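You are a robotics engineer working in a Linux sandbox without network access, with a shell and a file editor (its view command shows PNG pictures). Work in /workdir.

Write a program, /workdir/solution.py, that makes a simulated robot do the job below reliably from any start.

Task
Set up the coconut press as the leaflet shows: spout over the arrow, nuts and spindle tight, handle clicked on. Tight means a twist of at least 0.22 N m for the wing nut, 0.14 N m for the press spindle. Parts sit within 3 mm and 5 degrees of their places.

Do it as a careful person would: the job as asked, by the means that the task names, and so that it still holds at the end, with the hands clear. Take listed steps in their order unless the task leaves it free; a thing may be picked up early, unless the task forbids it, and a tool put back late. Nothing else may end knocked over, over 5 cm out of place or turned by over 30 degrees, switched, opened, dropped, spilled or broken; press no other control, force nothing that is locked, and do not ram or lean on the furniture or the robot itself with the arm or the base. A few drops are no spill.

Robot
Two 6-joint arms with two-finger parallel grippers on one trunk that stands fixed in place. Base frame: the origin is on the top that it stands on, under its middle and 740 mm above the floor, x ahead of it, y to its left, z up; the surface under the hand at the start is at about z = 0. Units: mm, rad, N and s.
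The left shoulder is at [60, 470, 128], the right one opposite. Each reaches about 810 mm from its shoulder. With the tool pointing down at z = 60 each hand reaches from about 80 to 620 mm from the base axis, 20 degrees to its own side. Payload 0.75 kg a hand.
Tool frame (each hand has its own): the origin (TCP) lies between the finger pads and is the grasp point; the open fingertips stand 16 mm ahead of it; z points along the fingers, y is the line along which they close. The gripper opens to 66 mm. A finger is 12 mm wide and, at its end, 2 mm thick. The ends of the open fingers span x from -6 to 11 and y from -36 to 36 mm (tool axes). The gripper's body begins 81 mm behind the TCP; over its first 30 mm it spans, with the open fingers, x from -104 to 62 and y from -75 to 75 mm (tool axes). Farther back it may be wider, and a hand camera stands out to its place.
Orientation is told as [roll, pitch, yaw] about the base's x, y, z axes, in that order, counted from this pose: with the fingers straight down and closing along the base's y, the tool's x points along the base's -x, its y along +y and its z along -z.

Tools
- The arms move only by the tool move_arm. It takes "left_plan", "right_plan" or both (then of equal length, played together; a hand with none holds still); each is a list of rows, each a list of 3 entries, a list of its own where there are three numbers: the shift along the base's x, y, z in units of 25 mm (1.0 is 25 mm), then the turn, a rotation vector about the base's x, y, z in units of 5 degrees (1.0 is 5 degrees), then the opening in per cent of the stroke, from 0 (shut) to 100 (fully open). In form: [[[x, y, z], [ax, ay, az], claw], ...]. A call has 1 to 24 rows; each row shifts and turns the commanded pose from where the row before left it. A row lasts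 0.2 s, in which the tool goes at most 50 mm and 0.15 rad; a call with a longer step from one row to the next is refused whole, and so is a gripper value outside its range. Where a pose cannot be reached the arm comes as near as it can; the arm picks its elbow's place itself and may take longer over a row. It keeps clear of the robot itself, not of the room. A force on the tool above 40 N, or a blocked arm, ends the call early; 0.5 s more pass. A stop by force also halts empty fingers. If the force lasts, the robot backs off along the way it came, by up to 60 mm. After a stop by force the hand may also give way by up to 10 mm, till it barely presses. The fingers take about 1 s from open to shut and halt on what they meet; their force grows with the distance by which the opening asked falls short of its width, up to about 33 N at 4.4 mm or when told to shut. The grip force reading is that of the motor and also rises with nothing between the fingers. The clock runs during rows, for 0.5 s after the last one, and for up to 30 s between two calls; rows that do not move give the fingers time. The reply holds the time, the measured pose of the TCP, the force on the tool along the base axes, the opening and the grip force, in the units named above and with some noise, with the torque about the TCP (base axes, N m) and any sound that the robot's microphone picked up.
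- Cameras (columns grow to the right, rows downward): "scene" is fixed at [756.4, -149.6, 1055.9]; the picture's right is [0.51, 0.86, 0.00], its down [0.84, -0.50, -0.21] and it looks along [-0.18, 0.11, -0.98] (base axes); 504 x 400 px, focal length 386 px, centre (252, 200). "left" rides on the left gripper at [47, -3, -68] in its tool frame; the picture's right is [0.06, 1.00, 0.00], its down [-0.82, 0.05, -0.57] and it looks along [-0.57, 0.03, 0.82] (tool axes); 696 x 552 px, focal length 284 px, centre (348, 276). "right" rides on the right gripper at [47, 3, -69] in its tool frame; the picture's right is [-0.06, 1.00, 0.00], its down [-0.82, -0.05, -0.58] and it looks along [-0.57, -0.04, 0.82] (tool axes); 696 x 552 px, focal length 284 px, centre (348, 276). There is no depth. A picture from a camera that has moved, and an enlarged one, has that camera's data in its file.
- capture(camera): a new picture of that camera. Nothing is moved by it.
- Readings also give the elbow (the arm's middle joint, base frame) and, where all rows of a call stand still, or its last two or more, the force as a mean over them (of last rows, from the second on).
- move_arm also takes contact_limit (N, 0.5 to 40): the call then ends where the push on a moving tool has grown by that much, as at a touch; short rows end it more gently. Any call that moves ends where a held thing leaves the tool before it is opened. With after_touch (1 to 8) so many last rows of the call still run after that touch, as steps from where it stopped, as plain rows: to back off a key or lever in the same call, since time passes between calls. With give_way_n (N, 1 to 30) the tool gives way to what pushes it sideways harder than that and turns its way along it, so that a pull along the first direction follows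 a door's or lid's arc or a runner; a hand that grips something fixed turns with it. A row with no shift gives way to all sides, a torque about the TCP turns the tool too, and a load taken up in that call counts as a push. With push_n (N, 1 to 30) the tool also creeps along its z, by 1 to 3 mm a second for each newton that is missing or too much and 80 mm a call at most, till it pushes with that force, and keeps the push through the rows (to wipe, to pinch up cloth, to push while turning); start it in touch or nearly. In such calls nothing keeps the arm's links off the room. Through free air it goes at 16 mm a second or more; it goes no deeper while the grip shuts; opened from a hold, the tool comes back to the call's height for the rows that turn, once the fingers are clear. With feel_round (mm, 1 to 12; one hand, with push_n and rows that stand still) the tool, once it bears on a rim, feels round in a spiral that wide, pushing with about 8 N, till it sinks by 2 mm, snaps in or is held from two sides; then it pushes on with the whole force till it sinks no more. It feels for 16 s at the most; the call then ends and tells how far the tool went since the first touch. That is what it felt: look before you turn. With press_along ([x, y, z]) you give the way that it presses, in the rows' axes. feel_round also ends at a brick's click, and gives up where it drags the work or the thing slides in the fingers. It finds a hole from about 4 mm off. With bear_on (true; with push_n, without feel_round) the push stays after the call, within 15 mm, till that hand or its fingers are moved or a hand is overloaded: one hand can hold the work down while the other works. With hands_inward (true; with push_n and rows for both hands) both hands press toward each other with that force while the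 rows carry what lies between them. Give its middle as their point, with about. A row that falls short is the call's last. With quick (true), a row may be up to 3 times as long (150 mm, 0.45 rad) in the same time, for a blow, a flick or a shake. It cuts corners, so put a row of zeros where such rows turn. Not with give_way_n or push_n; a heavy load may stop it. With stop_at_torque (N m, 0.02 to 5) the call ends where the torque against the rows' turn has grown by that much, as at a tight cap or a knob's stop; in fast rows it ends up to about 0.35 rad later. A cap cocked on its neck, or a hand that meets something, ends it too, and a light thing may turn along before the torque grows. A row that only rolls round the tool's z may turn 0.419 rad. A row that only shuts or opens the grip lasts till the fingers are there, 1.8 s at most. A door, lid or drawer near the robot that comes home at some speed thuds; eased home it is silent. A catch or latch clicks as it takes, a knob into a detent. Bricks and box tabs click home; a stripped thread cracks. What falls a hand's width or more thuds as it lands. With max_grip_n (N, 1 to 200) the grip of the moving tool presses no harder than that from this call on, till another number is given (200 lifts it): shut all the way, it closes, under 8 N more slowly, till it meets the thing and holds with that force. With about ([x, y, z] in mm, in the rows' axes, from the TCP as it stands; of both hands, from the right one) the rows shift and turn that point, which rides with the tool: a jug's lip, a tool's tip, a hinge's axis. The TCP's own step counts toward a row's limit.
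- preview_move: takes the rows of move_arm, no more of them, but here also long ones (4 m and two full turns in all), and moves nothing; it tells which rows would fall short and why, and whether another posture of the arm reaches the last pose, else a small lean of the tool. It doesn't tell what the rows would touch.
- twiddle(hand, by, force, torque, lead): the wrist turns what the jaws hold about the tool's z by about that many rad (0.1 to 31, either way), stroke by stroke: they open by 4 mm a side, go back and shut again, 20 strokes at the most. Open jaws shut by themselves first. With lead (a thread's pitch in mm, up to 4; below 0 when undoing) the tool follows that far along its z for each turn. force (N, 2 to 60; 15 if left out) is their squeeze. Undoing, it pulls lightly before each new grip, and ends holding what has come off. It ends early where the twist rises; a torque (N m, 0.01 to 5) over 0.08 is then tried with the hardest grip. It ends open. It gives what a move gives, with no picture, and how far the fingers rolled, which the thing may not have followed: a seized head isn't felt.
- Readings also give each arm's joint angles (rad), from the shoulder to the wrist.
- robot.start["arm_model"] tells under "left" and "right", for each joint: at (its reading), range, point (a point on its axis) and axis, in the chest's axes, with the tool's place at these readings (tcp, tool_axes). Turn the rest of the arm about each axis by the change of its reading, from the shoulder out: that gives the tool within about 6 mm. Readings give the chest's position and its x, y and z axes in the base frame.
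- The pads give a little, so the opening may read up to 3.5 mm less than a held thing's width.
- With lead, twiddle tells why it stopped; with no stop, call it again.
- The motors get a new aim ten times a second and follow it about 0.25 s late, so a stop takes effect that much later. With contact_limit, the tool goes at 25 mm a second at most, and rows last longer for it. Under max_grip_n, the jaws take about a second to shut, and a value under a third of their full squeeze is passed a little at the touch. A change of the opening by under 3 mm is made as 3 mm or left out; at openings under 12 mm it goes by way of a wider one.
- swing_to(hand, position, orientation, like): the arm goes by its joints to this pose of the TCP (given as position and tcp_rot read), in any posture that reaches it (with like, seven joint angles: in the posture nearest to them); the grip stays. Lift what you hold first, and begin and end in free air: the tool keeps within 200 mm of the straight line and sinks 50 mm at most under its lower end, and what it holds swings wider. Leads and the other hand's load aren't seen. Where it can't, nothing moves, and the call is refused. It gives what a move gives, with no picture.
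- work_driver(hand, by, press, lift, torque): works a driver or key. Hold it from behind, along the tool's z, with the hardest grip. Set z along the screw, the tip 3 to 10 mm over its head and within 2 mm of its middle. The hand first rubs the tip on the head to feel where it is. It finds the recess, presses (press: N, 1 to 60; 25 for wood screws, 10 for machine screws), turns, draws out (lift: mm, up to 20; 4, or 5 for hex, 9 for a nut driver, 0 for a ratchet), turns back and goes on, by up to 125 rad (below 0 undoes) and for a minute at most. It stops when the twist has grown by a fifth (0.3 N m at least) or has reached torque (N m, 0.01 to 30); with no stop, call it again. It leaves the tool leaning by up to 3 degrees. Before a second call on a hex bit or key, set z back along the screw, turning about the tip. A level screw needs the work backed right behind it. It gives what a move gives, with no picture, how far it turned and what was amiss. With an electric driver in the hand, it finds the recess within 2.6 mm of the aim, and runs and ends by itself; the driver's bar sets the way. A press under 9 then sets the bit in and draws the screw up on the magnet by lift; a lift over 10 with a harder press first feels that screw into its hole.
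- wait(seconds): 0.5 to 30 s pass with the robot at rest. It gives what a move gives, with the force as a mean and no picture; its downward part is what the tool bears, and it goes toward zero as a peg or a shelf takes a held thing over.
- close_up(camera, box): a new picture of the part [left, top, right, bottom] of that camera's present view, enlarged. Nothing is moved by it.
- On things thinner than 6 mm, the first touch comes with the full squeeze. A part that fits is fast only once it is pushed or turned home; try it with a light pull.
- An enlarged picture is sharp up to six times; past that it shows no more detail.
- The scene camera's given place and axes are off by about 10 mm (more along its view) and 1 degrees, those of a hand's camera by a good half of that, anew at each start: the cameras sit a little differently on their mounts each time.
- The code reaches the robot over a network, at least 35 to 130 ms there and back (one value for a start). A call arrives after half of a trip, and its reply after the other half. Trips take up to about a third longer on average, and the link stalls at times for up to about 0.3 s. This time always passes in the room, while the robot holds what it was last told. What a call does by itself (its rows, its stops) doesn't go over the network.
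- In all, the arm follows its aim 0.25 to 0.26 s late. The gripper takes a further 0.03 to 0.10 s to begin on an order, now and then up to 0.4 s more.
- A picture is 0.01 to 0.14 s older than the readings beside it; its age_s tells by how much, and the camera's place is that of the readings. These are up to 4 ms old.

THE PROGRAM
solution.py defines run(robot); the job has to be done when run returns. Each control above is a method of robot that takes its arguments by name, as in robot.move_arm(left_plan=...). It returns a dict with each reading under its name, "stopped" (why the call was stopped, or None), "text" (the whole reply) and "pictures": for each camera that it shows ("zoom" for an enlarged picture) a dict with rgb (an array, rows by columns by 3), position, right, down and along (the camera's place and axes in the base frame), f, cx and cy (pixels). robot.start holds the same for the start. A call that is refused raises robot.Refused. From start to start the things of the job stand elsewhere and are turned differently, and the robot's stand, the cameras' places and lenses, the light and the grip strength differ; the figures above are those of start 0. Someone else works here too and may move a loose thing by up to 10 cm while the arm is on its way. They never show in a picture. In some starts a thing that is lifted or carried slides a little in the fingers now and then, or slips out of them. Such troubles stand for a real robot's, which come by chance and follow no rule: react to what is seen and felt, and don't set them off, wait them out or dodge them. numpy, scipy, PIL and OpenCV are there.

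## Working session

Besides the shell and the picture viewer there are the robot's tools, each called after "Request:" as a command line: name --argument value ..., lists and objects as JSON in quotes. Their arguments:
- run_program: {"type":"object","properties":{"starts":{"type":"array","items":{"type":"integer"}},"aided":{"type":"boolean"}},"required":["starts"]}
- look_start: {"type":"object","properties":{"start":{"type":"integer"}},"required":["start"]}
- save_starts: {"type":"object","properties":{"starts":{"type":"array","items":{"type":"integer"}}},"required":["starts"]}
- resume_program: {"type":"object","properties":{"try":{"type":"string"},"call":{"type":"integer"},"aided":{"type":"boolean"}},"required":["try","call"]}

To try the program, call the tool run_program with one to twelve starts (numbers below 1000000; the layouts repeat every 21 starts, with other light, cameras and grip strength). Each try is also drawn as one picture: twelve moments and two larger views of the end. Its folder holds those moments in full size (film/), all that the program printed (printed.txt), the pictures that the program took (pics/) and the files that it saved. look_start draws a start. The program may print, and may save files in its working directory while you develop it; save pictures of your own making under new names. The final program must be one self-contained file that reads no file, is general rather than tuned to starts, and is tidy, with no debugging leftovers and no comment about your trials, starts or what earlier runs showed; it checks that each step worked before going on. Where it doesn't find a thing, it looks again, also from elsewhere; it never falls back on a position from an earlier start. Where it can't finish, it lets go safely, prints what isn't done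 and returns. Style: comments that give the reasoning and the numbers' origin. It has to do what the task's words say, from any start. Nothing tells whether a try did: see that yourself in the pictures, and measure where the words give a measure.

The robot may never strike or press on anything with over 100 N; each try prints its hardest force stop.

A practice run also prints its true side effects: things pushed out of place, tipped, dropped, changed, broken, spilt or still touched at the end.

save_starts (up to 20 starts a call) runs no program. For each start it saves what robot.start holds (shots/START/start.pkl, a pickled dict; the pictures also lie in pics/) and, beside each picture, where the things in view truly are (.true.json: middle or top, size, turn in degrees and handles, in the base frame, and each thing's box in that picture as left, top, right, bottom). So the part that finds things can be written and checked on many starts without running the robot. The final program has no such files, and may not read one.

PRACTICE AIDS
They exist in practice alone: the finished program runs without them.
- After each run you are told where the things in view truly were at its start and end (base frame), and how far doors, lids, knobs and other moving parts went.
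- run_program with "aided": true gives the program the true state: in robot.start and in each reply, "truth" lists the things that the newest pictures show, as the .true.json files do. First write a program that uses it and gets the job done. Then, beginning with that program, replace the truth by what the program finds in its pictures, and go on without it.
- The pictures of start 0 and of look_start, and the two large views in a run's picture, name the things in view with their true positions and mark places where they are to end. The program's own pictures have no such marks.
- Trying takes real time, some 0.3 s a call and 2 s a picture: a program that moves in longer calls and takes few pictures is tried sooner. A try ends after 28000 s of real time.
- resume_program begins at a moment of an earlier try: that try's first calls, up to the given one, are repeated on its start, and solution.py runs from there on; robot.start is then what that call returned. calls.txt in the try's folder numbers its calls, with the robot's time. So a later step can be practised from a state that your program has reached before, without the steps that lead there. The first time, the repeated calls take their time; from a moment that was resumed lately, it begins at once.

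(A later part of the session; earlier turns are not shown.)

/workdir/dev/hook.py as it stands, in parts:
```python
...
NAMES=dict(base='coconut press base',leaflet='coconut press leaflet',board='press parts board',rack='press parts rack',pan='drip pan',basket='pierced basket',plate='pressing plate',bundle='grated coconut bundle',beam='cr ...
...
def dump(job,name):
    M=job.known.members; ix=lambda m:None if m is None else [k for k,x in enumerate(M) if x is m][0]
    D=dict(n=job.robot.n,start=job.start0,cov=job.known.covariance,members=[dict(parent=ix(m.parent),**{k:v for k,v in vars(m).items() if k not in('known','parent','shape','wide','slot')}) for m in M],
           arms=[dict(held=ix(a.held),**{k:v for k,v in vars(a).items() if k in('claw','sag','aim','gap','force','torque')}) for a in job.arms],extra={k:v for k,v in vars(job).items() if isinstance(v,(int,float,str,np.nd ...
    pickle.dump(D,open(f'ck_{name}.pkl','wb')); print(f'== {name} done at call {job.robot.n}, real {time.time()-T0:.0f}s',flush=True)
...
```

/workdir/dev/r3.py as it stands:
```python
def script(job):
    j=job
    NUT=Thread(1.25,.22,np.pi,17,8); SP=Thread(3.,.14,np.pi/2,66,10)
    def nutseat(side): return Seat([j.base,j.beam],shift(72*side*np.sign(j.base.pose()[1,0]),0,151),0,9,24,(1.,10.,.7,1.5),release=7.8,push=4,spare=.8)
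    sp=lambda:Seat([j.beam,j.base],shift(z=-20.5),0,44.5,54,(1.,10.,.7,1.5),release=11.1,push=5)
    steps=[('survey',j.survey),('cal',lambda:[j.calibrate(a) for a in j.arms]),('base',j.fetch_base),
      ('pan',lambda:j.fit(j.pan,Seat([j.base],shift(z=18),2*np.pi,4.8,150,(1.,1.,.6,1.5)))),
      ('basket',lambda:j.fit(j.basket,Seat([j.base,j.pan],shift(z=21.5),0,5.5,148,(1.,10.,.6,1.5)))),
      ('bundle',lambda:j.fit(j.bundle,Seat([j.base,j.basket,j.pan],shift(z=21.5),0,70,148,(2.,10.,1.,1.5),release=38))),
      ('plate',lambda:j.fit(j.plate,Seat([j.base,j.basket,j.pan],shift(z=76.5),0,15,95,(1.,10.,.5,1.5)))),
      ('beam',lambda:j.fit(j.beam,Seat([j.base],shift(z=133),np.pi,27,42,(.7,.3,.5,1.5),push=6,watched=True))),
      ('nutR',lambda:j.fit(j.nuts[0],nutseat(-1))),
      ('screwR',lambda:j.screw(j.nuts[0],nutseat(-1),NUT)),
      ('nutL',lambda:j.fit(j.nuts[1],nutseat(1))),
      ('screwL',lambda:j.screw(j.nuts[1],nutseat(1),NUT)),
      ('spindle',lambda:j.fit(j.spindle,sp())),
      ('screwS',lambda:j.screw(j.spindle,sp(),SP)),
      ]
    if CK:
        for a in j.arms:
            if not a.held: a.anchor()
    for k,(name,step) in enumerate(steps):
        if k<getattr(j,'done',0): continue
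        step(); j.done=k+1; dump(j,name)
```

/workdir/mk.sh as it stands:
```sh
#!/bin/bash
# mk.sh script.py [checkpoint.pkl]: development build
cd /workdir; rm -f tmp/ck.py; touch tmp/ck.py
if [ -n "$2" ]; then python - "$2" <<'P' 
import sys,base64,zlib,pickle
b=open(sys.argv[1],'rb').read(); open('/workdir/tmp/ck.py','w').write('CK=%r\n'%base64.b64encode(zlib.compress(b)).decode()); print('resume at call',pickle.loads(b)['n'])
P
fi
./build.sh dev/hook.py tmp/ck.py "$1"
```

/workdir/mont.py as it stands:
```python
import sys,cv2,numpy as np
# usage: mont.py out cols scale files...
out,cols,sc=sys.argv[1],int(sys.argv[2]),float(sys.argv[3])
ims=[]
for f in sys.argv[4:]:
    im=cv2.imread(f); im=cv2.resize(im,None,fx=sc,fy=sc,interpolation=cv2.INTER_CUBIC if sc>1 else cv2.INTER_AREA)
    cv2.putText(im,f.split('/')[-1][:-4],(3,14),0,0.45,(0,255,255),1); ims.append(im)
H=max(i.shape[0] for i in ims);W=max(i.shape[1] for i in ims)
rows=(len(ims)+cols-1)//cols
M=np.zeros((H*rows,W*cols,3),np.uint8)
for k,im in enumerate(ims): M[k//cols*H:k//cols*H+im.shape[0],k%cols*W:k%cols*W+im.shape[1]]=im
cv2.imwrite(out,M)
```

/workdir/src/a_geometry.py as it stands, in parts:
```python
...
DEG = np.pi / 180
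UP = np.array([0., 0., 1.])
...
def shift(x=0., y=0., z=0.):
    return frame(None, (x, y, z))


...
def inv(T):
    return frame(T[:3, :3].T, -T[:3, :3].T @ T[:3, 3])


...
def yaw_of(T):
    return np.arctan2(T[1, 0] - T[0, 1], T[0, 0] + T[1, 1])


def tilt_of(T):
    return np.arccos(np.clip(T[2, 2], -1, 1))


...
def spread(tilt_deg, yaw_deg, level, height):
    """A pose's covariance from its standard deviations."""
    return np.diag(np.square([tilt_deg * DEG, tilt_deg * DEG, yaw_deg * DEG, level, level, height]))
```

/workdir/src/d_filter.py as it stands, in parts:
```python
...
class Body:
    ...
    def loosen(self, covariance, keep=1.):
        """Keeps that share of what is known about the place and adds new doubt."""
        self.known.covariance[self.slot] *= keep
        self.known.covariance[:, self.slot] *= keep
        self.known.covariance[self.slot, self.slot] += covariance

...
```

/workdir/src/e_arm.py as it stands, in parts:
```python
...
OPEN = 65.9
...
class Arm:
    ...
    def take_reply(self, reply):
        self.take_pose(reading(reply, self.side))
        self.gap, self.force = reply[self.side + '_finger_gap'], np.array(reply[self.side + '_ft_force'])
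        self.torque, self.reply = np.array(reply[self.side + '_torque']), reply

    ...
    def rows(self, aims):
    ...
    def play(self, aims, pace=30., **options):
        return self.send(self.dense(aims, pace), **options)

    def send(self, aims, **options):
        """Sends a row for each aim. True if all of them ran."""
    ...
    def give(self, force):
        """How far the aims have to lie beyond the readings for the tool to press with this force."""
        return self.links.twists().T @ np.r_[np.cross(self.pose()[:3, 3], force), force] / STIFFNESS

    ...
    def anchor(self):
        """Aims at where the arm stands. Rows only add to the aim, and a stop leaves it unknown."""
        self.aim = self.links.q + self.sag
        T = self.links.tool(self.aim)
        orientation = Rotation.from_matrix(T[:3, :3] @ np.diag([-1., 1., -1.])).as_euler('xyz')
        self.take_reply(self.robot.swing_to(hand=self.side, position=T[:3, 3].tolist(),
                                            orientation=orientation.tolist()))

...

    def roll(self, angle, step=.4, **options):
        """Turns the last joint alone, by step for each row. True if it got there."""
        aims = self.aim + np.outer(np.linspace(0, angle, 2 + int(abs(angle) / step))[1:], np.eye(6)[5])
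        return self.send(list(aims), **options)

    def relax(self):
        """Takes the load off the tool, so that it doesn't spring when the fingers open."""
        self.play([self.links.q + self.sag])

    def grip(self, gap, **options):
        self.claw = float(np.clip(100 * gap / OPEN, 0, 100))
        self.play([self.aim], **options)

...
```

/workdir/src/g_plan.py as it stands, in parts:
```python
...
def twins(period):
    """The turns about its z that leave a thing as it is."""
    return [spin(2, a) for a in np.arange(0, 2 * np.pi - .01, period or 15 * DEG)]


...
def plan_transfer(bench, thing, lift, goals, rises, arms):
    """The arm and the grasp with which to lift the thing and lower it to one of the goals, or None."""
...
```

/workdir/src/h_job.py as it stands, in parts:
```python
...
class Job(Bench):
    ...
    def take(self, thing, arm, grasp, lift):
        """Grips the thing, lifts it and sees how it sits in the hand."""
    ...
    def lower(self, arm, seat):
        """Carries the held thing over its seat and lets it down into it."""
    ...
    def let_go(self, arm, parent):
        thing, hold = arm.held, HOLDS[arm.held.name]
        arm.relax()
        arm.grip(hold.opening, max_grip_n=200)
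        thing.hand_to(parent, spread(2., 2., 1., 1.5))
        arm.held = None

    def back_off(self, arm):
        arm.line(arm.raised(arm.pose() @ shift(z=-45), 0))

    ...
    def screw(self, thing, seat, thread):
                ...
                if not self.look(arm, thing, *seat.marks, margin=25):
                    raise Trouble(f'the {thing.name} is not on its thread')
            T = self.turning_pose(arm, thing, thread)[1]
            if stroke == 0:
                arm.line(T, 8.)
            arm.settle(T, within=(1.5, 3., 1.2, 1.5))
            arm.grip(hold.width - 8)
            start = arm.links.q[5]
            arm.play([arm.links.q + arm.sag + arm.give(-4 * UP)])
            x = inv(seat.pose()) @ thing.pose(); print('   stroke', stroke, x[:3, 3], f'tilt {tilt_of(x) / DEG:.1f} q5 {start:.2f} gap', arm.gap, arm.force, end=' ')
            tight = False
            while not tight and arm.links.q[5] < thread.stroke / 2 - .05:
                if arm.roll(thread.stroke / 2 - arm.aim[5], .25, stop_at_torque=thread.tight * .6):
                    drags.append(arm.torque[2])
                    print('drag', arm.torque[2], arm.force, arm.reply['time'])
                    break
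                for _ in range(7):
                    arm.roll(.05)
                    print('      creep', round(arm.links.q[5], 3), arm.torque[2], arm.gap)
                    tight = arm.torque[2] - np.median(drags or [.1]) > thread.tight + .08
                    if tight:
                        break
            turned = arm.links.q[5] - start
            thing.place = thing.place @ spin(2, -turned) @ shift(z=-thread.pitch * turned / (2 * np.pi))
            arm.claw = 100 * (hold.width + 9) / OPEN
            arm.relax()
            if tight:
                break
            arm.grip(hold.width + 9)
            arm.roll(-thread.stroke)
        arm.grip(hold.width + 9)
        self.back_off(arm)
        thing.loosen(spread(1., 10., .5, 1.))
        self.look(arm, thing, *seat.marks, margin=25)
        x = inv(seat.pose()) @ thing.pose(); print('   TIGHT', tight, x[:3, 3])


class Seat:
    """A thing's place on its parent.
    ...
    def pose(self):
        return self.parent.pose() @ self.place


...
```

Request:
resume_program --try "021_start1" --call 258 --aided true

```text
start 1: the program ran to its end; ended at 1236 s after 343 calls; force stops 0; side effects: press spindle is still touched; picture: runs/024_start1/film.png
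truly, at the start (base frame, mm): coconut press base middle [530.0, 59.0, 80.0], turned 88.0 degrees; drip pan middle [599.0, -180.0, 23.0], turned 90.0 degrees; pierced basket middle [399.0, -335.0, 45.0], turned -38.0 degrees; grated coconut bundle middle [646.0, -292.0, 38.0], turned 78.0 degrees; pressing plate middle [527.0, -306.0, 28.0], turned 15.0 degrees; cross beam middle [656.0, 329.0, 41.0], turned 92.0 degrees; wing nut middle [578.0, 262.0, 40.0], turned 92.0 degrees; wing nut middle [576.0, 336.0, 40.0], turned 92.0 degrees; press spindle middle [493.0, 404.0, 49.0], turned 92.0 degrees; red press handle middle [477.0, 293.0, 37.0], turned 92.0 degrees; coconut press leaflet middle [178.0, 41.0, 133.0], turned 88.0 degrees; press parts rack middle [555.0, 346.0, 15.0], turned 92.0 degrees; press parts board middle [530.0, -235.0, 5.0], turned 90.0 degrees
truly, at the end (base frame, mm): coconut press base middle [349.0, 13.0, 80.0], turned 88.0 degrees; drip pan middle [364.0, 12.0, 31.0], turned 87.0 degrees; pierced basket middle [350.0, 13.0, 57.0], turned 68.0 degrees; pressing plate middle [350.0, 13.0, 95.0], turned -50.0 degrees; cross beam middle [349.0, 13.0, 145.0], turned 87.0 degrees; wing nut middle [346.0, -59.0, 162.0], turned 17.0 degrees; press spindle middle [349.0, 13.0, 170.0], turned 27.0 degrees; red press handle middle [477.0, 293.0, 37.0], turned 92.0 degrees; coconut press leaflet middle [178.0, 41.0, 133.0], turned 88.0 degrees; press parts board middle [530.0, -235.0, 5.0], turned 90.0 degrees; press parts rack middle [555.0, 346.0, 15.0], turned 92.0 degrees
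63.7] 1099.2
   [571] left sees spindle 0.60 n124 moved [0.  2.  0.3] [-2.1 -0.   0.1] err [-2.6 -2.4  0.5] yaw -1.4 tilt 0.8/0
    left [-0.1 -0.8 -0.4] [ 0.2 -0.  13.7] f [ 2.7 -3.8  1.6] hand [31.3 -1.  63. ] 1118.8
   [575] left sees spindle 0.61 n141 moved [ 0.2 -2.   0.9] [ 2.2  0.2 -0.3] err [-2.9 -2.3  1.4] yaw -1.5 tilt 1.3/2
    left [-0.  -1.3 -0.5] [ 1.1 -0.5 50.3] f [-1.6  1.4 -3.4] hand [30.5 -0.7 63.8] 1122.8
    settled True [ 0.2 -0.2 -1. ] [ 0.4  0.1 48. ] f [-0.2  0.6 -2.7] hand [30.5 -0.7 63.8] 1130.0
   [585] left sees spindle 0.61 n140 moved [ 0.  -2.4  0.7] [2.5 0.  1.2] err [-3.1 -1.7  0.5] yaw -0.5 tilt 3.8/5
    left [ 0.9 -3.7 -1.5] [ 3.3  1.3 46.8] f [-0.3  3.3 -4.7] hand [28.9 -0.4 63.7] 1148.7
   [586] STOPPED stopped in row 6 (left hand): it sank and bears again, or is held from two sides; the commanded pose is now the measured one
   [588] left sees spindle 0.58 n127 moved [-1.3  5.8  0.2] [-5.7 -1.4  1.3] err [-3.  -2.   0.3] yaw -0.7 tilt 0.5/0
    left [-0.1 -0.4  0.3] [-0.4 -0.  13.7] f [ 0.2  0.6 -6.3] hand [33.2 -2.6 60.3] 1171.6
   [591] left sees spindle 0.64 n144 moved [ 1.9  8.6 -1.7] [-8.9  2.1  1.1] err [-2.6 -1.9  0.6] yaw -3.2 tilt 6.0/7
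    left [ 1.5  5.8 -1.2] [-0.3  0.2 14.9] f [-1.1  0.3 -4.9] hand [40.5 -1.8 54.9] 1191.7
   [594] left sees spindle 0.68 n167 moved [-0.5  1.4  0.9] [-1.7 -0.4 -0.4] err [-1.9 -3.3  0.4] yaw -2.8 tilt 0.6/1
    left [-0.6  0.2  3.2] [-0.2 -1.  51.4] f [ 1.6 -2.3 -1.4] hand [41.6 -2.3 54.4] 1194.9
    settled True [0.1 0.8 2.4] [-0.4 -0.3 46. ] f [-1.7  1.1 -1.5] hand [41.6 -2.3 54.4] 1196.6
    left [-0.2 -0.4 -1. ] [-0.1 -0.2 13.2] f [ 1.6 -1.1  0.4] hand [41.9 -1.7 53.8] 1216.9
   [601] left sees spindle 0.65 n146 moved [-0.3  1.9  1. ] [-1.9 -0.2  0.1] err [-2.7 -2.7  0.2] yaw -1.5 tilt 1.1/0
    left [-0.1 -1.1 -1.5] [ 0.7 -0.1 13.2] f [-0.4 -0.2  0.2] hand [42.8 -2.  53. ] 1236.2
Traceback (most recent call last):
  File "solution.py", line 1637, in run
    try: script(job)
         ~~~~~~^^^^^
  File "solution.py", line 1663, in script
    step(); j.done=k+1; dump(j,name)
    ~~~~^^
  File "solution.py", line 1655, in <lambda>
    ('spindle',lambda:j.fit(j.spindle,sp())),
                      ~~~~~^^^^^^^^^^^^^^^^
  File "solution.py", line 1473, in fit
    self.lower(arm, seat)
    ~~~~~~~~~~^^^^^^^^^^^
  File "solution.py", line 1448, in lower
    raise Trouble(f'the {thing.name} does not go into its place')
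<run_path>.Trouble: the spindle does not go into its place
```

```bash
cd /workdir; cat runs/024_start1/printed.txt | cut -c1-200
```

```text
wing nut left lean 29.999999999999996 0.0
   gap 36.8 33.1
   [275] left sees base 0.50 n11 moved [0. 0. 0.] [ 0.5 -0.8  0.3] err [-2.7 -3.2 -0. ] yaw -0.8 tilt 0.0/0
    left [ 0.3  0.1 -1.1] [ 5.2 -0.2 21.1] f [-2.8  6.2 -2.4] hand [11.4  0.2 21.8] 540.8
   [280] left sees base 0.00 n2 NO moved [0. 0. 0.] [0. 0. 0.] err [-2.7 -3.2 -0. ] yaw -0.8 tilt 0.0/0
    left [-0.2 -0.3 -1.8] [ 0.  -1.1 15.1] f [ 1.6 -2.7 -0.6] hand [11.4  0.2 21.8] 545.7
    settled True [-0.1  0.  -2.2] [-0.  -0.4 11.9] f [ 0.4 -0.8 -0.6] hand [11.4  0.2 21.8] 548.3
   [285] left sees base 0.00 n0 NO moved [0. 0. 0.] [0. 0. 0.] err [-2.7 -3.2 -0. ] yaw -0.8 tilt 0.0/0
    left [ 1.1 -0.2 -3.6] [-0.2  0.5  8. ] f [ 0.3 -1.3  2.9] hand [11.5  0.3 21.2] 566.8
   [289] left sees base 0.00 n8 NO moved [0. 0. 0.] [0. 0. 0.] err [-2.7 -3.2 -0. ] yaw -0.8 tilt 0.0/0
   FINAL 1.331011137622329 [  1.    1.2 117.1] [-0.4 -0.4  8. ]
== nutR done at call 289, real 134s
screw right lean 0.0
   stroke 0 [-0.3 -0.3  7.7] tilt 0.3 q5 -1.01 gap 36.8 [1.8 2.6 4.9] drag 0.09 [-0.7 -0.9  0.1] 595.0
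   stroke 1 [-0.2 -0.2  7.2] tilt 0.2 q5 -1.58 gap 36.8 [-0.6 -0.8 -0.4] drag 0.08 [-1.4 -2.8  2.2] 608.6
   stroke 2 [-0.2 -0.2  6.6] tilt 0.2 q5 -1.58 gap 36.8 [-1.1 -1.4  5.5] drag 0.07 [-1.   0.1  1.5] 621.5
   stroke 3 [-0.2 -0.2  6. ] tilt 0.2 q5 -1.57 gap 36.8 [-1.8 -2.2  3.5] drag 0.08 [-2.7 -1.1 -0.4] 632.4
   stroke 4 [-0.2 -0.1  5.3] tilt 0.2 q5 -1.59 gap 36.8 [1.9 3.5 8.1] drag 0.06 [ 0.2 -1.8 -0.1] 646.3
   stroke 5 [-0.2 -0.1  4.7] tilt 0.2 q5 -1.57 gap 36.8 [0.  1.  3.9] drag 0.07 [-0.5 -0.5  0.4] 658.2
   stroke 6 [-0.2 -0.1  4.1] tilt 0.2 q5 -1.57 gap 36.8 [2.5 3.7 8.1] drag 0.13 [0.2 1.6 0.5] 669.2
   stroke 7 [-0.2 -0.1  3.4] tilt 0.2 q5 -1.57 gap 36.8 [1.7 3.5 8. ] drag 0.08 [-1.   0.7 -0.9] 680.1
   stroke 8 [-0.2 -0.1  2.9] tilt 0.3 q5 -1.59 gap 36.8 [-1.4 -0.9  0.5] drag 0.1 [ 0.1 -1.   0.6] 693.2
   stroke 9 [-0.2 -0.1  2.2] tilt 0.3 q5 -1.57 gap 36.8 [-0.7  0.   0. ] drag 0.08 [-0.6  0.2  0.7] 705.9
   stroke 10 [-0.2 -0.1  1.6] tilt 0.3 q5 -1.57 gap 36.8 [-1.2 -1.3  1. ] drag 0.12 [-1.8 -1.4 -0.7] 718.7
   stroke 11 [-0.2 -0.1  1. ] tilt 0.3 q5 -1.58 gap 36.8 [0.9 2.8 3.9] drag 0.1 [-0.4  0.   0.6] 730.5
   stroke 12 [-0.2 -0.   0.5] tilt 0.7 q5 -1.57 gap 36.8 [-1.3 -0.7  0.2]    [389] STOPPED stopped in row 4 (right hand): the torque grew by the amount asked; the commanded pose is now the measured on
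      creep -0.89 0.31 36.8
      creep -0.839 0.39 36.8
   TIGHT True [-0.2 -0.   0.9]
== screwR done at call 396, real 458s
wing nut left lean 9.999999999999995 0.0
   gap 36.8 33.3
   [409] left sees wing nut 0.83 n192 moved [ 0.2 -0.1  0.2] [-2.4  0.6  0.3] err [-1.3 -3.7 -0.8] yaw -0.3 tilt 0.2/1
    left [ 0.6 -0.4 -0.3] [ 2.2  1.1 29.6] f [ 3.3 -4.6  1.6] hand [ 5.2  0.1 23.2] 774.0
    left [0.1 0.4 0.1] [-1.2  0.5 14.8] f [ 1.7 -2.8  0.9] hand [ 5.3  0.1 23.2] 777.5
    settled True [-0.6  0.1  2. ] [-0.5  0.  11.9] f [ 0.4  0.5 -0.7] hand [ 5.3  0.1 23.2] 780.5
   [420] left sees wing nut 0.83 n205 moved [-1.7 -0.1  0. ] [ 0.  -2.2  1.4] err [-1.8 -3.3 -0.7] yaw -0.9 tilt 0.5/0
    left [ 0.5 -0.1  3. ] [0.1 0.4 7.3] f [ 1.1 -1.4  3.3] hand [ 6.9  0.2 21.7] 799.0
   FINAL 0.1069888036538825 [  0.1   0.1 138.4] [-0.   0.2  7.8]
== nutL done at call 424, real 576s
screw left lean 0.0
   stroke 0 [-0.   0.1  7.8] tilt 0.1 q5 -0.16 gap 36.8 [ 0.6 -0.9  6.6] drag 0.12 [-1.2 -0.1  3.7] 819.2
   stroke 1 [0.1 0.1 7.4] tilt 0.4 q5 -1.58 gap 36.8 [ 1.8 -2.   6.9] drag 0.06 [ 1.2 -2.2  3.7] 830.9
   stroke 2 [0.1 0.1 6.7] tilt 0.4 q5 -1.58 gap 36.8 [ 2.3 -1.7  6. ] drag 0.1 [-0.7 -0.7  0.5] 841.4
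   stroke 3 [0.1 0.1 6.1] tilt 0.4 q5 -1.59 gap 36.8 [-1.6  1.7  0.4] drag 0.09 [1.  0.6 2.9] 853.6
   stroke 4 [0.  0.1 5.4] tilt 0.7 q5 -1.57 gap 36.8 [-0.6  1.5  0.8] drag 0.1 [-2.7  3.2  0.8] 865.2
   stroke 5 [0.  0.1 4.8] tilt 0.7 q5 -1.58 gap 36.8 [-0.5  0.5  2.2] drag 0.06 [-1.1  1.2 -0.8] 875.3
   stroke 6 [0.  0.1 4.2] tilt 0.7 q5 -1.59 gap 36.8 [-1.2  1.7  2.7] drag 0.06 [-0.6  1.6 -0.7] 886.6
   stroke 7 [0.  0.1 3.5] tilt 0.7 q5 -1.58 gap 36.8 [-0.4  2.6  0.7] drag 0.07 [-3.3  4.1 -0.3] 896.6
   stroke 8 [0.  0.1 3. ] tilt 0.7 q5 -1.58 gap 36.8 [-0.5  1.4 -0.4] drag 0.07 [-1.5  1.1  0.9] 908.4
   stroke 9 [0.  0.1 2.3] tilt 0.7 q5 -1.58 gap 36.8 [ 2.5 -2.2  6. ] drag 0.1 [ 0.1  1.4 -0.4] 920.6
   stroke 10 [0.1 0.1 1.7] tilt 0.7 q5 -1.58 gap 36.8 [ 0.9 -1.8  2.3] drag 0.1 [1.  1.4 0.8] 931.9
   stroke 11 [0.1 0.1 1.1] tilt 0.7 q5 -1.58 gap 36.8 [ 1.1 -1.6  2.6] drag 0.07 [-0.5  1.7 -0.5] 943.9
   stroke 12 [0.2 0.1 0.6] tilt 1.0 q5 -1.57 gap 36.8 [ 0.8 -1.4  2.2]    [518] STOPPED stopped in row 9 (left hand): the torque grew by the amount asked; the commanded pose is now the measured one
      creep 0.035 0.41 36.8
   TIGHT True [0.1 0.1 0.5]
== screwL done at call 524, real 903s
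spindle left lean 20.000000000000007 0.0
   gap 31.0 33.4
   [535] left sees spindle 0.67 n154 moved [-0.3 -1.9  0.6] [ 2.1 -0.  -0.1] err [-0.3 -4.2 -0.6] yaw 0.2 tilt 0.9/1
    left [-0.3  0.1  0. ] [-0.4  1.7 51.8] f [ 0.8 -2.  -2.9] hand [22.3 -0.1 71.2] 985.0
    left [0.1 0.1 1.1] [ 0.1  0.7 50.6] f [ 2.4 -1.9 -0.9] hand [22.3 -0.1 71.2] 989.1
    settled True [-0.4  0.5  2.3] [ 0.2 -0.1 48. ] f [-2.3  2.7 -3.8] hand [22.3 -0.1 71.2] 991.2
   [548] left sees spindle 0.62 n127 moved [0.1 1.2 0.3] [-2.2  0.   0.2] err [-2.9 -3.1  0.6] yaw -0.8 tilt 0.4/0
    left [-0.4 -0.2  3.3] [-0.4 -0.3 13.8] f [-0.7  0.9 -9.3] hand [23.7 -0.2 70.6] 1011.1
   [551] left sees spindle 0.63 n123 moved [-0.   2.4  2.3] [-3.1 -0.1  0.9] err [-2.8 -2.9  0.6] yaw -3.0 tilt 0.9/0
    left [-0.5 -0.8  3. ] [ 0.7 -0.6 13.8] f [-0.9  2.2 -5.6] hand [24.7 -0.6 69.6] 1031.0
    left [ 0.5 -0.2  0.8] [-1.4  0.3 49.7] f [-3.8  5.6 -4.5] hand [24.6 -0.2 69.7] 1033.9
    settled True [0.  0.2 1.9] [ 0.  -0.4 48.1] f [-4.2  5.6 -5.3] hand [24.6 -0.2 69.7] 1036.0
   [558] left sees spindle 0.59 n137 moved [-0.1  2.2  6.5] [-2.6 -0.1  1.5] err [-2.2 -3.3 -0. ] yaw -7.4 tilt 0.4/0
    left [ 0.3 -0.2  1.6] [ 4.3  0.9 43.9] f [-0.4  2.2 -2.2] hand [25.6 -0.1 68.3] 1054.5
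   [561] left sees spindle 0.60 n143 moved [-0.1  4.   6.2] [-4.8 -0.1  2.1] err [-3.  -2.3  0.4] yaw -1.7 tilt 1.5/1
    left [0.1 1.5 8.3] [ 3.   2.  44.4] f [-1.2  0.8 -3.3] hand [29.2 -0.3 64.6] 1074.2
    left [-0.3 -0.5  1.6] [-0.  -0.6 52.4] f [ 1.4 -3.1  0.7] hand [29.2 -0.4 64.4] 1077.2
    settled True [0.  0.1 0.8] [ 0.4 -0.1 46.8] f [-1.  -0.5 -0.4] hand [29.2 -0.4 64.4] 1079.3
   [568] left sees spindle 0.61 n121 moved [-0.4  1.7  0.5] [-2.1 -0.4  0.2] err [-2.7 -2.2  0.1] yaw -1.4 tilt 0.6/0
    left [-0.1 -0.6 -1.4] [ 0.   0.  13.6] f [ 2.2 -2.8  2.4] hand [30.3 -0.8 63.7] 1099.2
   [571] left sees spindle 0.60 n124 moved [0.  2.  0.3] [-2.1 -0.   0.1] err [-2.6 -2.4  0.5] yaw -1.4 tilt 0.8/0
    left [-0.1 -0.8 -0.4] [ 0.2 -0.  13.7] f [ 2.7 -3.8  1.6] hand [31.3 -1.  63. ] 1118.8
   [575] left sees spindle 0.61 n141 moved [ 0.2 -2.   0.9] [ 2.2  0.2 -0.3] err [-2.9 -2.3  1.4] yaw -1.5 tilt 1.3/2
    left [-0.  -1.3 -0.5] [ 1.1 -0.5 50.3] f [-1.6  1.4 -3.4] hand [30.5 -0.7 63.8] 1122.8
    settled True [ 0.2 -0.2 -1. ] [ 0.4  0.1 48. ] f [-0.2  0.6 -2.7] hand [30.5 -0.7 63.8] 1130.0
   [585] left sees spindle 0.61 n140 moved [ 0.  -2.4  0.7] [2.5 0.  1.2] err [-3.1 -1.7  0.5] yaw -0.5 tilt 3.8/5
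    left [ 0.9 -3.7 -1.5] [ 3.3  1.3 46.8] f [-0.3  3.3 -4.7] hand [28.9 -0.4 63.7] 1148.7
   [586] STOPPED stopped in row 6 (left hand): it sank and bears again, or is held from two sides; the commanded pose is now the measured one
   [588] left sees spindle 0.58 n127 moved [-1.3  5.8  0.2] [-5.7 -1.4  1.3] err [-3.  -2.   0.3] yaw -0.7 tilt 0.5/0
    left [-0.1 -0.4  0.3] [-0.4 -0.  13.7] f [ 0.2  0.6 -6.3] hand [33.2 -2.6 60.3] 1171.6
   [591] left sees spindle 0.64 n144 moved [ 1.9  8.6 -1.7] [-8.9  2.1  1.1] err [-2.6 -1.9  0.6] yaw -3.2 tilt 6.0/7
    left [ 1.5  5.8 -1.2] [-0.3  0.2 14.9] f [-1.1  0.3 -4.9] hand [40.5 -1.8 54.9] 1191.7
   [594] left sees spindle 0.68 n167 moved [-0.5  1.4  0.9] [-1.7 -0.4 -0.4] err [-1.9 -3.3  0.4] yaw -2.8 tilt 0.6/1
    left [-0.6  0.2  3.2] [-0.2 -1.  51.4] f [ 1.6 -2.3 -1.4] hand [41.6 -2.3 54.4] 1194.9
    settled True [0.1 0.8 2.4] [-0.4 -0.3 46. ] f [-1.7  1.1 -1.5] hand [41.6 -2.3 54.4] 1196.6
    left [-0.2 -0.4 -1. ] [-0.1 -0.2 13.2] f [ 1.6 -1.1  0.4] hand [41.9 -1.7 53.8] 1216.9
   [601] left sees spindle 0.65 n146 moved [-0.3  1.9  1. ] [-1.9 -0.2  0.1] err [-2.7 -2.7  0.2] yaw -1.5 tilt 1.1/0
    left [-0.1 -1.1 -1.5] [ 0.7 -0.1 13.2] f [-0.4 -0.2  0.2] hand [42.8 -2.  53. ] 1236.2
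Traceback (most recent call last):
  File "solution.py", line 1637, in run
    try: script(job)
         ~~~~~~^^^^^
  File "solution.py", line 1663, in script
    step(); j.done=k+1; dump(j,name)
    ~~~~^^
  File "solution.py", line 1655, in <lambda>
    ('spindle',lambda:j.fit(j.spindle,sp())),
                      ~~~~~^^^^^^^^^^^^^^^^
  File "solution.py", line 1473, in fit
    self.lower(arm, seat)
    ~~~~~~~~~~^^^^^^^^^^^
  File "solution.py", line 1448, in lower
    raise Trouble(f'the {thing.name} does not go into its place')
<run_path>.Trouble: the spindle does not go into its place
```

```bash
cd /workdir
ls -ld --time-style=full-iso runs/013_*/printed.txt runs/012_*/printed.txt | awk '{print $7,$9}'; for d in runs/013_start1 runs/013_start3; do ls -l --time-style=full-iso $d | head -8; done; sed -n '430,460p' runs/024_start1/calls.txt; python mont.py tmp/m.png 2 1 runs/024_start1/o0535.jpg runs/024_start1/o0548.jpg
```

```text
10:54:48.828182658 runs/012_start0/printed.txt
10:54:36.377652723 runs/012_start2/printed.txt
11:03:57.282636173 runs/013_start1/printed.txt
11:03:56.258809941 runs/013_start10/printed.txt
11:04:12.855746706 runs/013_start11/printed.txt
11:04:12.255746681 runs/013_start12/printed.txt
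11:03:15.040022869 runs/013_start13/printed.txt
11:03:23.771744636 runs/013_start3/printed.txt
11:04:38.104256181 runs/013_start4/printed.txt
11:03:13.328497655 runs/013_start6/printed.txt
11:03:23.863744640 runs/013_start8/printed.txt
11:04:40.798616708 runs/013_start9/printed.txt
total 13396
-rw-r--r-- 1 agent agent      394 1970-01-01 00:00:00.000000000 +0000 calls.txt
drwxr-xr-x 2 agent agent     4096 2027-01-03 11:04:56.587748551 +0000 film
-rw-r--r-- 1 agent agent  1389659 1970-01-01 00:00:00.000000000 +0000 film.png
-rw-r--r-- 1 agent agent 12275604 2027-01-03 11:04:44.683748049 +0000 log.pkl
drwxr-xr-x 2 agent agent     4096 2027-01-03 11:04:41.658758084 +0000 pics
-rw-r--r-- 1 agent agent        0 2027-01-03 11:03:57.282636173 +0000 printed.txt
-rw-r--r-- 1 agent agent    35999 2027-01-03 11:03:56.956647510 +0000 solution.py
total 13364
-rw-r--r-- 1 agent agent      394 1970-01-01 00:00:00.000000000 +0000 calls.txt
drwxr-xr-x 2 agent agent     4096 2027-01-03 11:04:23.679747163 +0000 film
-rw-r--r-- 1 agent agent  1357731 1970-01-01 00:00:00.000000000 +0000 film.png
-rw-r--r-- 1 agent agent 12275604 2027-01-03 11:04:14.751746786 +0000 log.pkl
drwxr-xr-x 2 agent agent     4096 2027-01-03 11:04:10.530985139 +0000 pics
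-rw-r--r-- 1 agent agent        0 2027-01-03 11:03:23.771744636 +0000 printed.txt
-rw-r--r-- 1 agent agent    35999 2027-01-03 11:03:23.299482837 +0000 solution.py
430 813.1 s move_arm
431 813.9 s move_arm
432 815.5 s move_arm
433 816.3 s move_arm
434 819.2 s move_arm
435 820.0 s move_arm
436 820.9 s move_arm
437 823.1 s move_arm
438 823.3 s close_up
439 825.9 s move_arm
440 826.8 s move_arm
441 830.9 s move_arm
442 832.3 s move_arm
443 833.1 s move_arm
444 835.4 s move_arm
445 836.9 s move_arm
446 837.8 s move_arm
447 841.4 s move_arm
448 842.8 s move_arm
449 843.6 s move_arm
450 845.9 s move_arm
451 846.7 s move_arm
452 847.5 s move_arm
453 849.1 s move_arm
454 849.9 s move_arm
455 853.6 s move_arm
456 855.0 s move_arm
457 855.8 s move_arm
458 858.0 s move_arm
459 858.2 s close_up
460 860.7 s move_arm
```

View /workdir/tmp/m.png

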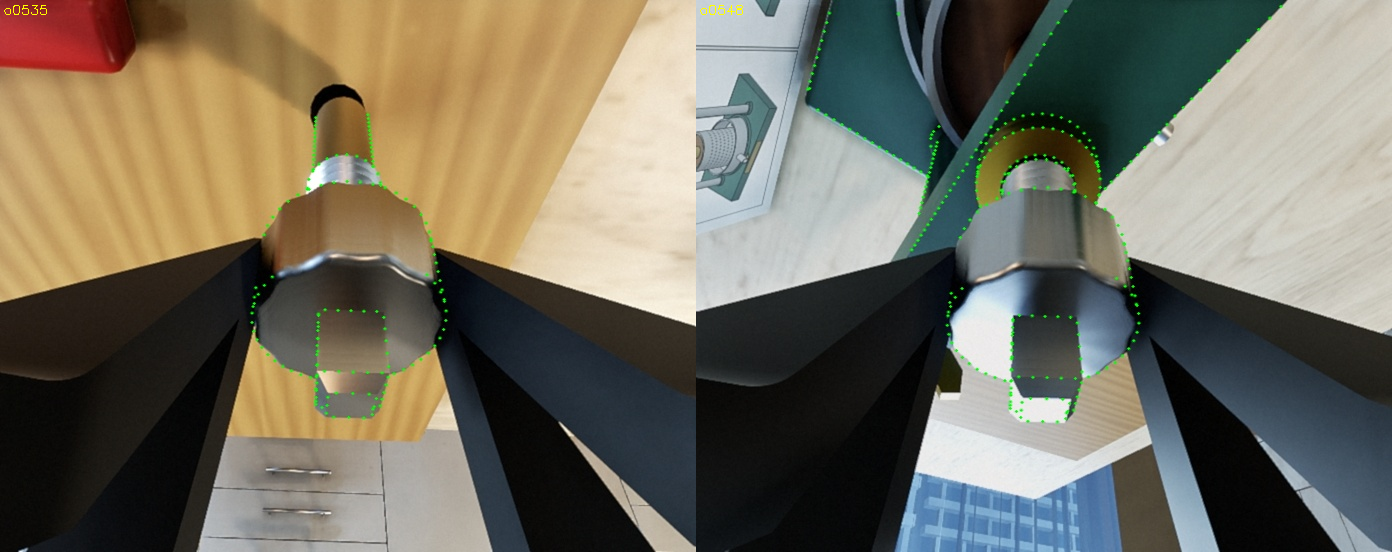

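```bash
cd /workdir && python - <<'E'
s=open('src/h_job.py').read()
s=s.replace('''            arm.play([arm.links.q + arm.sag + arm.give(-4 * UP)])
''','''            if stroke < 2:
                arm.play([arm.links.q + arm.sag + arm.give(-4 * UP)])
''')
s=s.replace('''            arm.claw = 100 * (hold.width + 9) / OPEN
            arm.relax()
            if tight:
                break
            arm.grip(hold.width + 9)
            arm.roll(-thread.stroke)
        arm.grip(hold.width + 9)
''','''            if tight:
                arm.relax()
                break
            arm.grip(hold.width + 9, then=arm.rolled(-thread.stroke))
        arm.grip(hold.width + 9)
''')
open('src/h_job.py','w').write(s)
s=open('src/e_arm.py').read()
a=s.index('    def roll(self'); b=s.index('    def relax(self')
s=s[:a]+'''    def rolled(self, angle, step=.4):
        """The aims that turn the last joint alone, by step for each row."""
        return list(self.aim + np.outer(np.linspace(0, angle, 2 + int(abs(angle) / step))[1:], np.eye(6)[5]))

    def roll(self, angle, step=.4, **options):
        return self.send(self.rolled(angle, step), **options)

'''+s[b:]
s=s.replace('''    def grip(self, gap, **options):
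        self.claw = float(np.clip(100 * gap / OPEN, 0, 100))
        self.play([self.aim], **options)''','''    def grip(self, gap, then=(), **options):
        """Opens or shuts the fingers, and then goes through these aims."""
        self.claw = float(np.clip(100 * gap / OPEN, 0, 100))
        self.send([self.aim, *then], **options)''')
open('src/e_arm.py','w').write(s)
s=open('dev/r3.py').read()
s=s.replace("shift(z=-20.5),0,44.5,54,(1.,10.,.7,1.5),release=11.1,push=5)","shift(z=-20.5),0,44.5,54,(1.,10.,.7,1.5),release=13.5)")
s=s.replace("      ]\n","      ('handle',lambda:handle(j)),\n      ]\n")
s+='''
def handle(j):
    thing=j.handle
    seat=Seat([j.spindle,j.beam],shift(z=74),np.pi/2,14,26,(1.,1.5,.7,1.5),push=10,spare=9)
    goals = [seat.pose() @ S for S in twins(seat.period)]
    arm,grasp=plan_transfer(j, thing, 20, goals, (seat.release, seat.rise), j.arms)
    print(thing.name, arm.side, 'lean', np.arcsin(-grasp[2, 0]) / DEG, np.arcsin(grasp[2, 1]) / DEG)
    j.take(thing,arm,grasp,20); dump(j,'htake')
    j.lower(arm,seat); print(arm.reply['text'][-200:]); dump(j,'hon')
    def look():
        j.look(arm,thing,j.spindle,j.beam,margin=25); x=inv(seat.pose())@thing.pose(); print('  handle',x[:3,3],tilt_of(x)/DEG,yaw_of(x)/DEG,[(t['centre'],t['yaw'],t['tilt']) for t in j.robot.truth if t['name'] in (NAMES['handle'],NAMES['spindle'])])
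    for F in (16,26):
        r=j.robot.move_arm(**{arm.side+'_plan':arm.rows([arm.aim]*12)},push_n=F,press_along=[0,0,-1]); arm.take_reply(r); print(F,arm.force,r['text'][-400:]); arm.anchor()
        thing.loosen(spread(2,2,1,2)); look()
    j.let_go(arm,j.spindle); j.back_off(arm); look()
'''
open('dev/r3.py','w').write(s)
E
./mk.sh dev/r3.py runs/024_start1/ck_screwL.pkl
```

```text
resume at call 524
1681 solution.py
```

Request:
resume_program --try "024_start1" --call 524 --aided true

```text
start 1: the program ran to its end; ended at 1237 s after 177 calls; force stops 0; side effects: none; picture: runs/025_start1/film.png
truly, at the start (base frame, mm): coconut press base middle [530.0, 59.0, 80.0], turned 88.0 degrees; drip pan middle [599.0, -180.0, 23.0], turned 90.0 degrees; pierced basket middle [399.0, -335.0, 45.0], turned -38.0 degrees; grated coconut bundle middle [646.0, -292.0, 38.0], turned 78.0 degrees; pressing plate middle [527.0, -306.0, 28.0], turned 15.0 degrees; cross beam middle [656.0, 329.0, 41.0], turned 92.0 degrees; wing nut middle [578.0, 262.0, 40.0], turned 92.0 degrees; wing nut middle [576.0, 336.0, 40.0], turned 92.0 degrees; press spindle middle [493.0, 404.0, 49.0], turned 92.0 degrees; red press handle middle [477.0, 293.0, 37.0], turned 92.0 degrees; coconut press leaflet middle [178.0, 41.0, 133.0], turned 88.0 degrees; press parts rack middle [555.0, 346.0, 15.0], turned 92.0 degrees; press parts board middle [530.0, -235.0, 5.0], turned 90.0 degrees
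truly, at the end (base frame, mm): coconut press base middle [349.0, 13.0, 80.0], turned 88.0 degrees; drip pan middle [364.0, 12.0, 31.0], turned 87.0 degrees; pierced basket middle [350.0, 13.0, 57.0], turned 68.0 degrees; pressing plate middle [350.0, 13.0, 95.0], turned -50.0 degrees; cross beam middle [349.0, 13.0, 145.0], turned 87.0 degrees; wing nut middle [352.0, 85.0, 162.0], turned 36.0 degrees; wing nut middle [346.0, -59.0, 162.0], turned 17.0 degrees; press spindle middle [349.0, 13.0, 158.0], turned 34.0 degrees; red press handle middle [349.0, 13.0, 197.0], turned 123.0 degrees; coconut press leaflet middle [178.0, 41.0, 133.0], turned 88.0 degrees; press parts board middle [530.0, -235.0, 5.0], turned 90.0 degrees; press parts rack middle [555.0, 346.0, 15.0], turned 92.0 degrees
.1] err [-3.1 -2.5  1. ] yaw -0.4 tilt 0.6/0
    left [-0.2 -0.4  0.2] [ 1.1  0.5 29.4] f [ 4.2 -4.9  1.7] hand [ 6.   0.  19.2] 1191.8
   [680] left sees spindle 0.48 n18 NO moved [-0.1  0.  -0. ] [-0.1  0.1 -0.1] err [-3.1 -2.5  1. ] yaw -0.4 tilt 0.6/0
    left [-0. -0.  0.] [ 0.2  1.  19.4] f [ 2.1 -3.8  1.8] hand [ 6.   0.1 19.2] 1194.6
    settled True [-0.2  0.2 -0.1] [ 0.2  0.  16.3] f [ 0.7 -1.1 -0.4] hand [ 6.   0.1 19.2] 1202.4
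   [691] left sees spindle 0.48 n17 NO moved [-0. -0.  0.] [-0.3  0.   0.1] err [-3.1 -2.5  1. ] yaw -0.4 tilt 0.6/0
    left [ 0.1 -0.6 -0.8] [0.1 0.4 1.3] f [-0.2  0.4 -3.5] hand [ 6.   0.1 18.7] 1221.7
ght_joint angles: [-0.112, -0.374, 0.0, 1.864, 0.009, 1.641, -0.068]
right_elbow: [6.1, -464.0, 429.2]
chest position: [0.0, 0.0, 128.0]
chest axes: [[1.0, 0.0, 0.0], [0.0, 1.0, 0.0], [0.0, 0.0, 1.0]]
== hon done at call 691, real 1135s
16 [-3.5  4.5 16.6] .5, 0.8]
right_mean force: [0.67, -0.32, 0.74]
right_torque: [0.06, 0.04, 0.03]
right_finger_gap: 46.8
right_finger_force: 0.0
right_joint angles: [-0.112, -0.374, 0.0, 1.864, 0.009, 1.641, -0.068]
right_elbow: [6.1, -464.0, 429.2]
left joints allow a turn about the tool's z of: [2.967, -2.967]
chest position: [0.0, 0.0, 128.0]
chest axes: [[1.0, 0.0, 0.0002], [0.0, 1.0, 0.0], [-0.0002, 0.0, 1.0]]
   [694] left sees spindle 0.47 n16 NO moved [-0. -0.  0.] [-0.  0.  0.] err [-3.1 -2.5  1. ] yaw -0.4 tilt 0.6/0
  handle [0.4 0.5 0.6] 0.5411030802521116 -1.1961857995172416 [([349.0, 13.0, 158.0], 34.0, 0), ([349.0, 14.0, 197.0], 123.0, 0)]
26 [-9.3 13.4 27.4] ]
right_mean force: [0.82, -0.29, 0.72]
right_torque: [0.03, 0.07, 0.02]
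right_finger_gap: 46.8
right_finger_force: 0.1
right_joint angles: [-0.112, -0.374, 0.0, 1.864, 0.009, 1.641, -0.068]
right_elbow: [6.1, -464.0, 429.2]
left joints allow a turn about the tool's z of: [2.967, -2.967]
chest position: [0.0, 0.0, 128.0]
chest axes: [[1.0, 0.0, 0.0004], [0.0, 1.0, -0.0001], [-0.0004, 0.0001, 1.0]]
   [697] left sees handle 0.68 n188 moved [ 0.4  4.8 -0. ] [-1.3 -0.   0.9] err [-2.5 -2.2  0.7] yaw -0.7 tilt 0.3/0
   [697] left sees spindle 0.51 n15 moved [-0. -0. -0.] [-0.1  0.1 -0.1] err [-3.1 -2.5  1. ] yaw -0.4 tilt 0.6/0
  handle [0.2 0.3 0.8] 0.826763380230373 -1.2772143612242939 [([349.0, 13.0, 158.0], 34.0, 0), ([349.0, 13.0, 197.0], 123.0, 0)]
  handle [1.1 0.3 0.1] 0.9023995771732087 -1.1695838076546616 [([349.0, 13.0, 158.0], 34.0, 0), ([349.0, 13.0, 197.0], 123.0, 0)]
== handle done at call 701, real 1185s
```

```bash
cd /workdir; cat runs/025_start1/printed.txt | cut -c1-200
```

```text
spindle left lean 20.000000000000007 0.0
   gap 31.0 33.1
   [536] left sees spindle 0.66 n149 moved [ 0.  -3.9  1.1] [ 4.  -0.2  0.5] err [-0.5 -3.6  0.4] yaw -0.3 tilt 2.8/4
    left [0.1 0.1 0.4] [-0.5  2.6 52.3] f [ 0.2 -0.3 -4.5] hand [22.2  0.6 70.8] 985.6
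    left [ 0.3 -0.1 -1.6] [ 0.9  0.2 49.9] f [ 2.7 -3.1  0.6] hand [22.2  0.6 70.8] 989.2
    settled True [ 0.2  0.2 -1.1] [-0.1 -0.1 47.2] f [ 1.3 -2.4 -0.7] hand [22.2  0.6 70.8] 992.6
    down 38.5 [-0.   0.2  0.2] [ 0.2  0.2 35.9] f [ 5.2 -6.5  0.9] hand [22.2  0.6 70.8] 993.6
    down 26.5 [-0.1  0.4 -0.1] [-0.2 -0.4 23.3] f [ 5.4 -6.6  0.8] hand [22.2  0.6 70.8] 995.4
    down 12.0 [ 0.2 -0.2 -0.2] [ 0.3  0.3 13.3] f [ 3.  -6.5  0.4] hand [22.2  0.6 70.8] 997.0
    left [-0.1  0.1  0. ] [-0.4 -0.  13.3] f [ 3.  -6.5  0.4] hand [22.7  0.3 70.6] 997.0
   FINAL 0.30868363300088586 [   0.1    0.4 -149.9] [ 0.1  0.3 13.3]
== spindle done at call 556, real 667s
screw left lean 2.0
   stroke 0 [ 0.2  0.6 13.4] tilt 0.5 q5 0.06 gap 31.0 [ 3.5 -4.1  9.2] drag 0.08 [ 1.3 -0.2  1. ] 1018.4
   stroke 1 [-0.4  0.8 13.1] tilt 0.7 q5 -0.79 gap 31.0 [-0.3  0.2  0.9] drag 0.07 [-4.6  3.9 -0.9] 1033.2
   stroke 2 [-0.4  0.8 12.4] tilt 0.7 q5 -0.80 gap 31.0 [ 3.9 -5.5  4.8] drag 0.1 [-1.3  0.8  0.3] 1041.0
   stroke 3 [-0.4  0.8 11.6] tilt 0.7 q5 -0.80 gap 30.8 [-1.5  3.  -0.3] drag 0.05 [-3.   5.3 -0.3] 1054.3
   stroke 4 [-0.3  1.  11. ] tilt 0.6 q5 -0.72 gap 31.0 [-5.3  7.4 -2.1] drag 0.12 [ 3.3 -4.6  5.1] 1065.9
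   stroke 5 [-0.4  1.  10.3] tilt 0.6 q5 -0.79 gap 31.0 [ 1.7 -2.8  5. ] drag 0.08 [-1.6  2.7  0.2] 1075.2
   stroke 6 [-0.4  1.   9.6] tilt 0.6 q5 -0.80 gap 31.0 [-0.3  1.8 -0.3] drag 0.07 [-2.9  5.5  0. ] 1082.4
   stroke 7 [-0.4  1.   8.8] tilt 0.6 q5 -0.78 gap 31.0 [ 1.5 -2.1  1.1] drag 0.09 [-2.   0.6  0. ] 1089.0
   stroke 8 [-0.6  1.   8.1] tilt 0.7 q5 -0.78 gap 31.0 [-2.7  4.3  0.4] drag 0.06 [ 3.3 -5.1  3. ] 1096.4
   stroke 9 [-0.6  1.   7.3] tilt 0.7 q5 -0.80 gap 31.0 [1.5 0.  1.8] drag 0.08 [ 0.8 -0.2 -1.2] 1105.2
   stroke 10 [-0.6  1.   6.6] tilt 0.7 q5 -0.78 gap 31.0 [ 2.6 -3.8  3.8] drag 0.07 [ 3.6 -6.5  6.1] 1112.1
   stroke 11 [-0.6  1.   5.8] tilt 0.7 q5 -0.78 gap 31.0 [-2.9  4.1 -0.2] drag 0.1 [-0.7  1.6 -0.5] 1119.4
   stroke 12 [-0.7  1.1  5.1] tilt 0.8 q5 -0.80 gap 31.0 [ 0.9 -1.7 -0.6] drag 0.03 [-3.6  4.8 -3.2] 1129.0
   stroke 13 [-0.7  1.1  4.4] tilt 0.8 q5 -0.78 gap 31.0 [-4.   4.3 -3.6] drag 0.05 [-3.2  2.8 -4.6] 1135.9
   stroke 14 [-0.7  1.1  3.6] tilt 0.8 q5 -0.78 gap 31.0 [ 0.7 -1.2  0.5] drag 0.1 [-2.1  1.2 -2.3] 1142.5
   stroke 15 [-0.7  1.1  2.9] tilt 0.8 q5 -0.78 gap 31.0 [ 4.4 -4.5  1.4] drag 0.05 [ 0.5 -1.6 -2.7] 1149.2
   stroke 16 [-0.7  1.1  2.1] tilt 0.8 q5 -0.80 gap 31.0 [-5.6  5.9 -4.6]    [653] STOPPED stopped in row 4 (left hand): the torque grew by the amount asked; the commanded pose is now the measured one
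      creep -0.206 0.22 31.0
      creep -0.151 0.29 31.0
      creep -0.108 0.26 31.0
      creep -0.058 0.3 31.0
   TIGHT True [-0.1  0.9  2. ]
== screwS done at call 662, real 1008s
handle left lean 20.000000000000007 0.0
   gap 22.8 33.0
== htake done at call 673, real 1030s
   [677] left sees spindle 0.46 n18 NO moved [-0.1  0.   0. ] [ 0.2  0.2 -0.1] err [-3.1 -2.5  1. ] yaw -0.4 tilt 0.6/0
    left [-0.2 -0.4  0.2] [ 1.1  0.5 29.4] f [ 4.2 -4.9  1.7] hand [ 6.   0.  19.2] 1191.8
   [680] left sees spindle 0.48 n18 NO moved [-0.1  0.  -0. ] [-0.1  0.1 -0.1] err [-3.1 -2.5  1. ] yaw -0.4 tilt 0.6/0
    left [-0. -0.  0.] [ 0.2  1.  19.4] f [ 2.1 -3.8  1.8] hand [ 6.   0.1 19.2] 1194.6
    settled True [-0.2  0.2 -0.1] [ 0.2  0.  16.3] f [ 0.7 -1.1 -0.4] hand [ 6.   0.1 19.2] 1202.4
   [691] left sees spindle 0.48 n17 NO moved [-0. -0.  0.] [-0.3  0.   0.1] err [-3.1 -2.5  1. ] yaw -0.4 tilt 0.6/0
    left [ 0.1 -0.6 -0.8] [0.1 0.4 1.3] f [-0.2  0.4 -3.5] hand [ 6.   0.1 18.7] 1221.7
ght_joint angles: [-0.112, -0.374, 0.0, 1.864, 0.009, 1.641, -0.068]
right_elbow: [6.1, -464.0, 429.2]
chest position: [0.0, 0.0, 128.0]
chest axes: [[1.0, 0.0, 0.0], [0.0, 1.0, 0.0], [0.0, 0.0, 1.0]]
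== hon done at call 691, real 1135s
16 [-3.5  4.5 16.6] .5, 0.8]
right_mean force: [0.67, -0.32, 0.74]
right_torque: [0.06, 0.04, 0.03]
right_finger_gap: 46.8
right_finger_force: 0.0
right_joint angles: [-0.112, -0.374, 0.0, 1.864, 0.009, 1.641, -0.068]
right_elbow: [6.1, -464.0, 429.2]
left joints allow a turn about the tool's z of: [2.967, -2.967]
chest position: [0.0, 0.0, 128.0]
chest axes: [[1.0, 0.0, 0.0002], [0.0, 1.0, 0.0], [-0.0002, 0.0, 1.0]]
   [694] left sees spindle 0.47 n16 NO moved [-0. -0.  0.] [-0.  0.  0.] err [-3.1 -2.5  1. ] yaw -0.4 tilt 0.6/0
  handle [0.4 0.5 0.6] 0.5411030802521116 -1.1961857995172416 [([349.0, 13.0, 158.0], 34.0, 0), ([349.0, 14.0, 197.0], 123.0, 0)]
26 [-9.3 13.4 27.4] ]
right_mean force: [0.82, -0.29, 0.72]
right_torque: [0.03, 0.07, 0.02]
right_finger_gap: 46.8
right_finger_force: 0.1
right_joint angles: [-0.112, -0.374, 0.0, 1.864, 0.009, 1.641, -0.068]
right_elbow: [6.1, -464.0, 429.2]
left joints allow a turn about the tool's z of: [2.967, -2.967]
chest position: [0.0, 0.0, 128.0]
chest axes: [[1.0, 0.0, 0.0004], [0.0, 1.0, -0.0001], [-0.0004, 0.0001, 1.0]]
   [697] left sees handle 0.68 n188 moved [ 0.4  4.8 -0. ] [-1.3 -0.   0.9] err [-2.5 -2.2  0.7] yaw -0.7 tilt 0.3/0
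   [697] left sees spindle 0.51 n15 moved [-0. -0. -0.] [-0.1  0.1 -0.1] err [-3.1 -2.5  1. ] yaw -0.4 tilt 0.6/0
  handle [0.2 0.3 0.8] 0.826763380230373 -1.2772143612242939 [([349.0, 13.0, 158.0], 34.0, 0), ([349.0, 13.0, 197.0], 123.0, 0)]
  handle [1.1 0.3 0.1] 0.9023995771732087 -1.1695838076546616 [([349.0, 13.0, 158.0], 34.0, 0), ([349.0, 13.0, 197.0], 123.0, 0)]
== handle done at call 701, real 1185s
```

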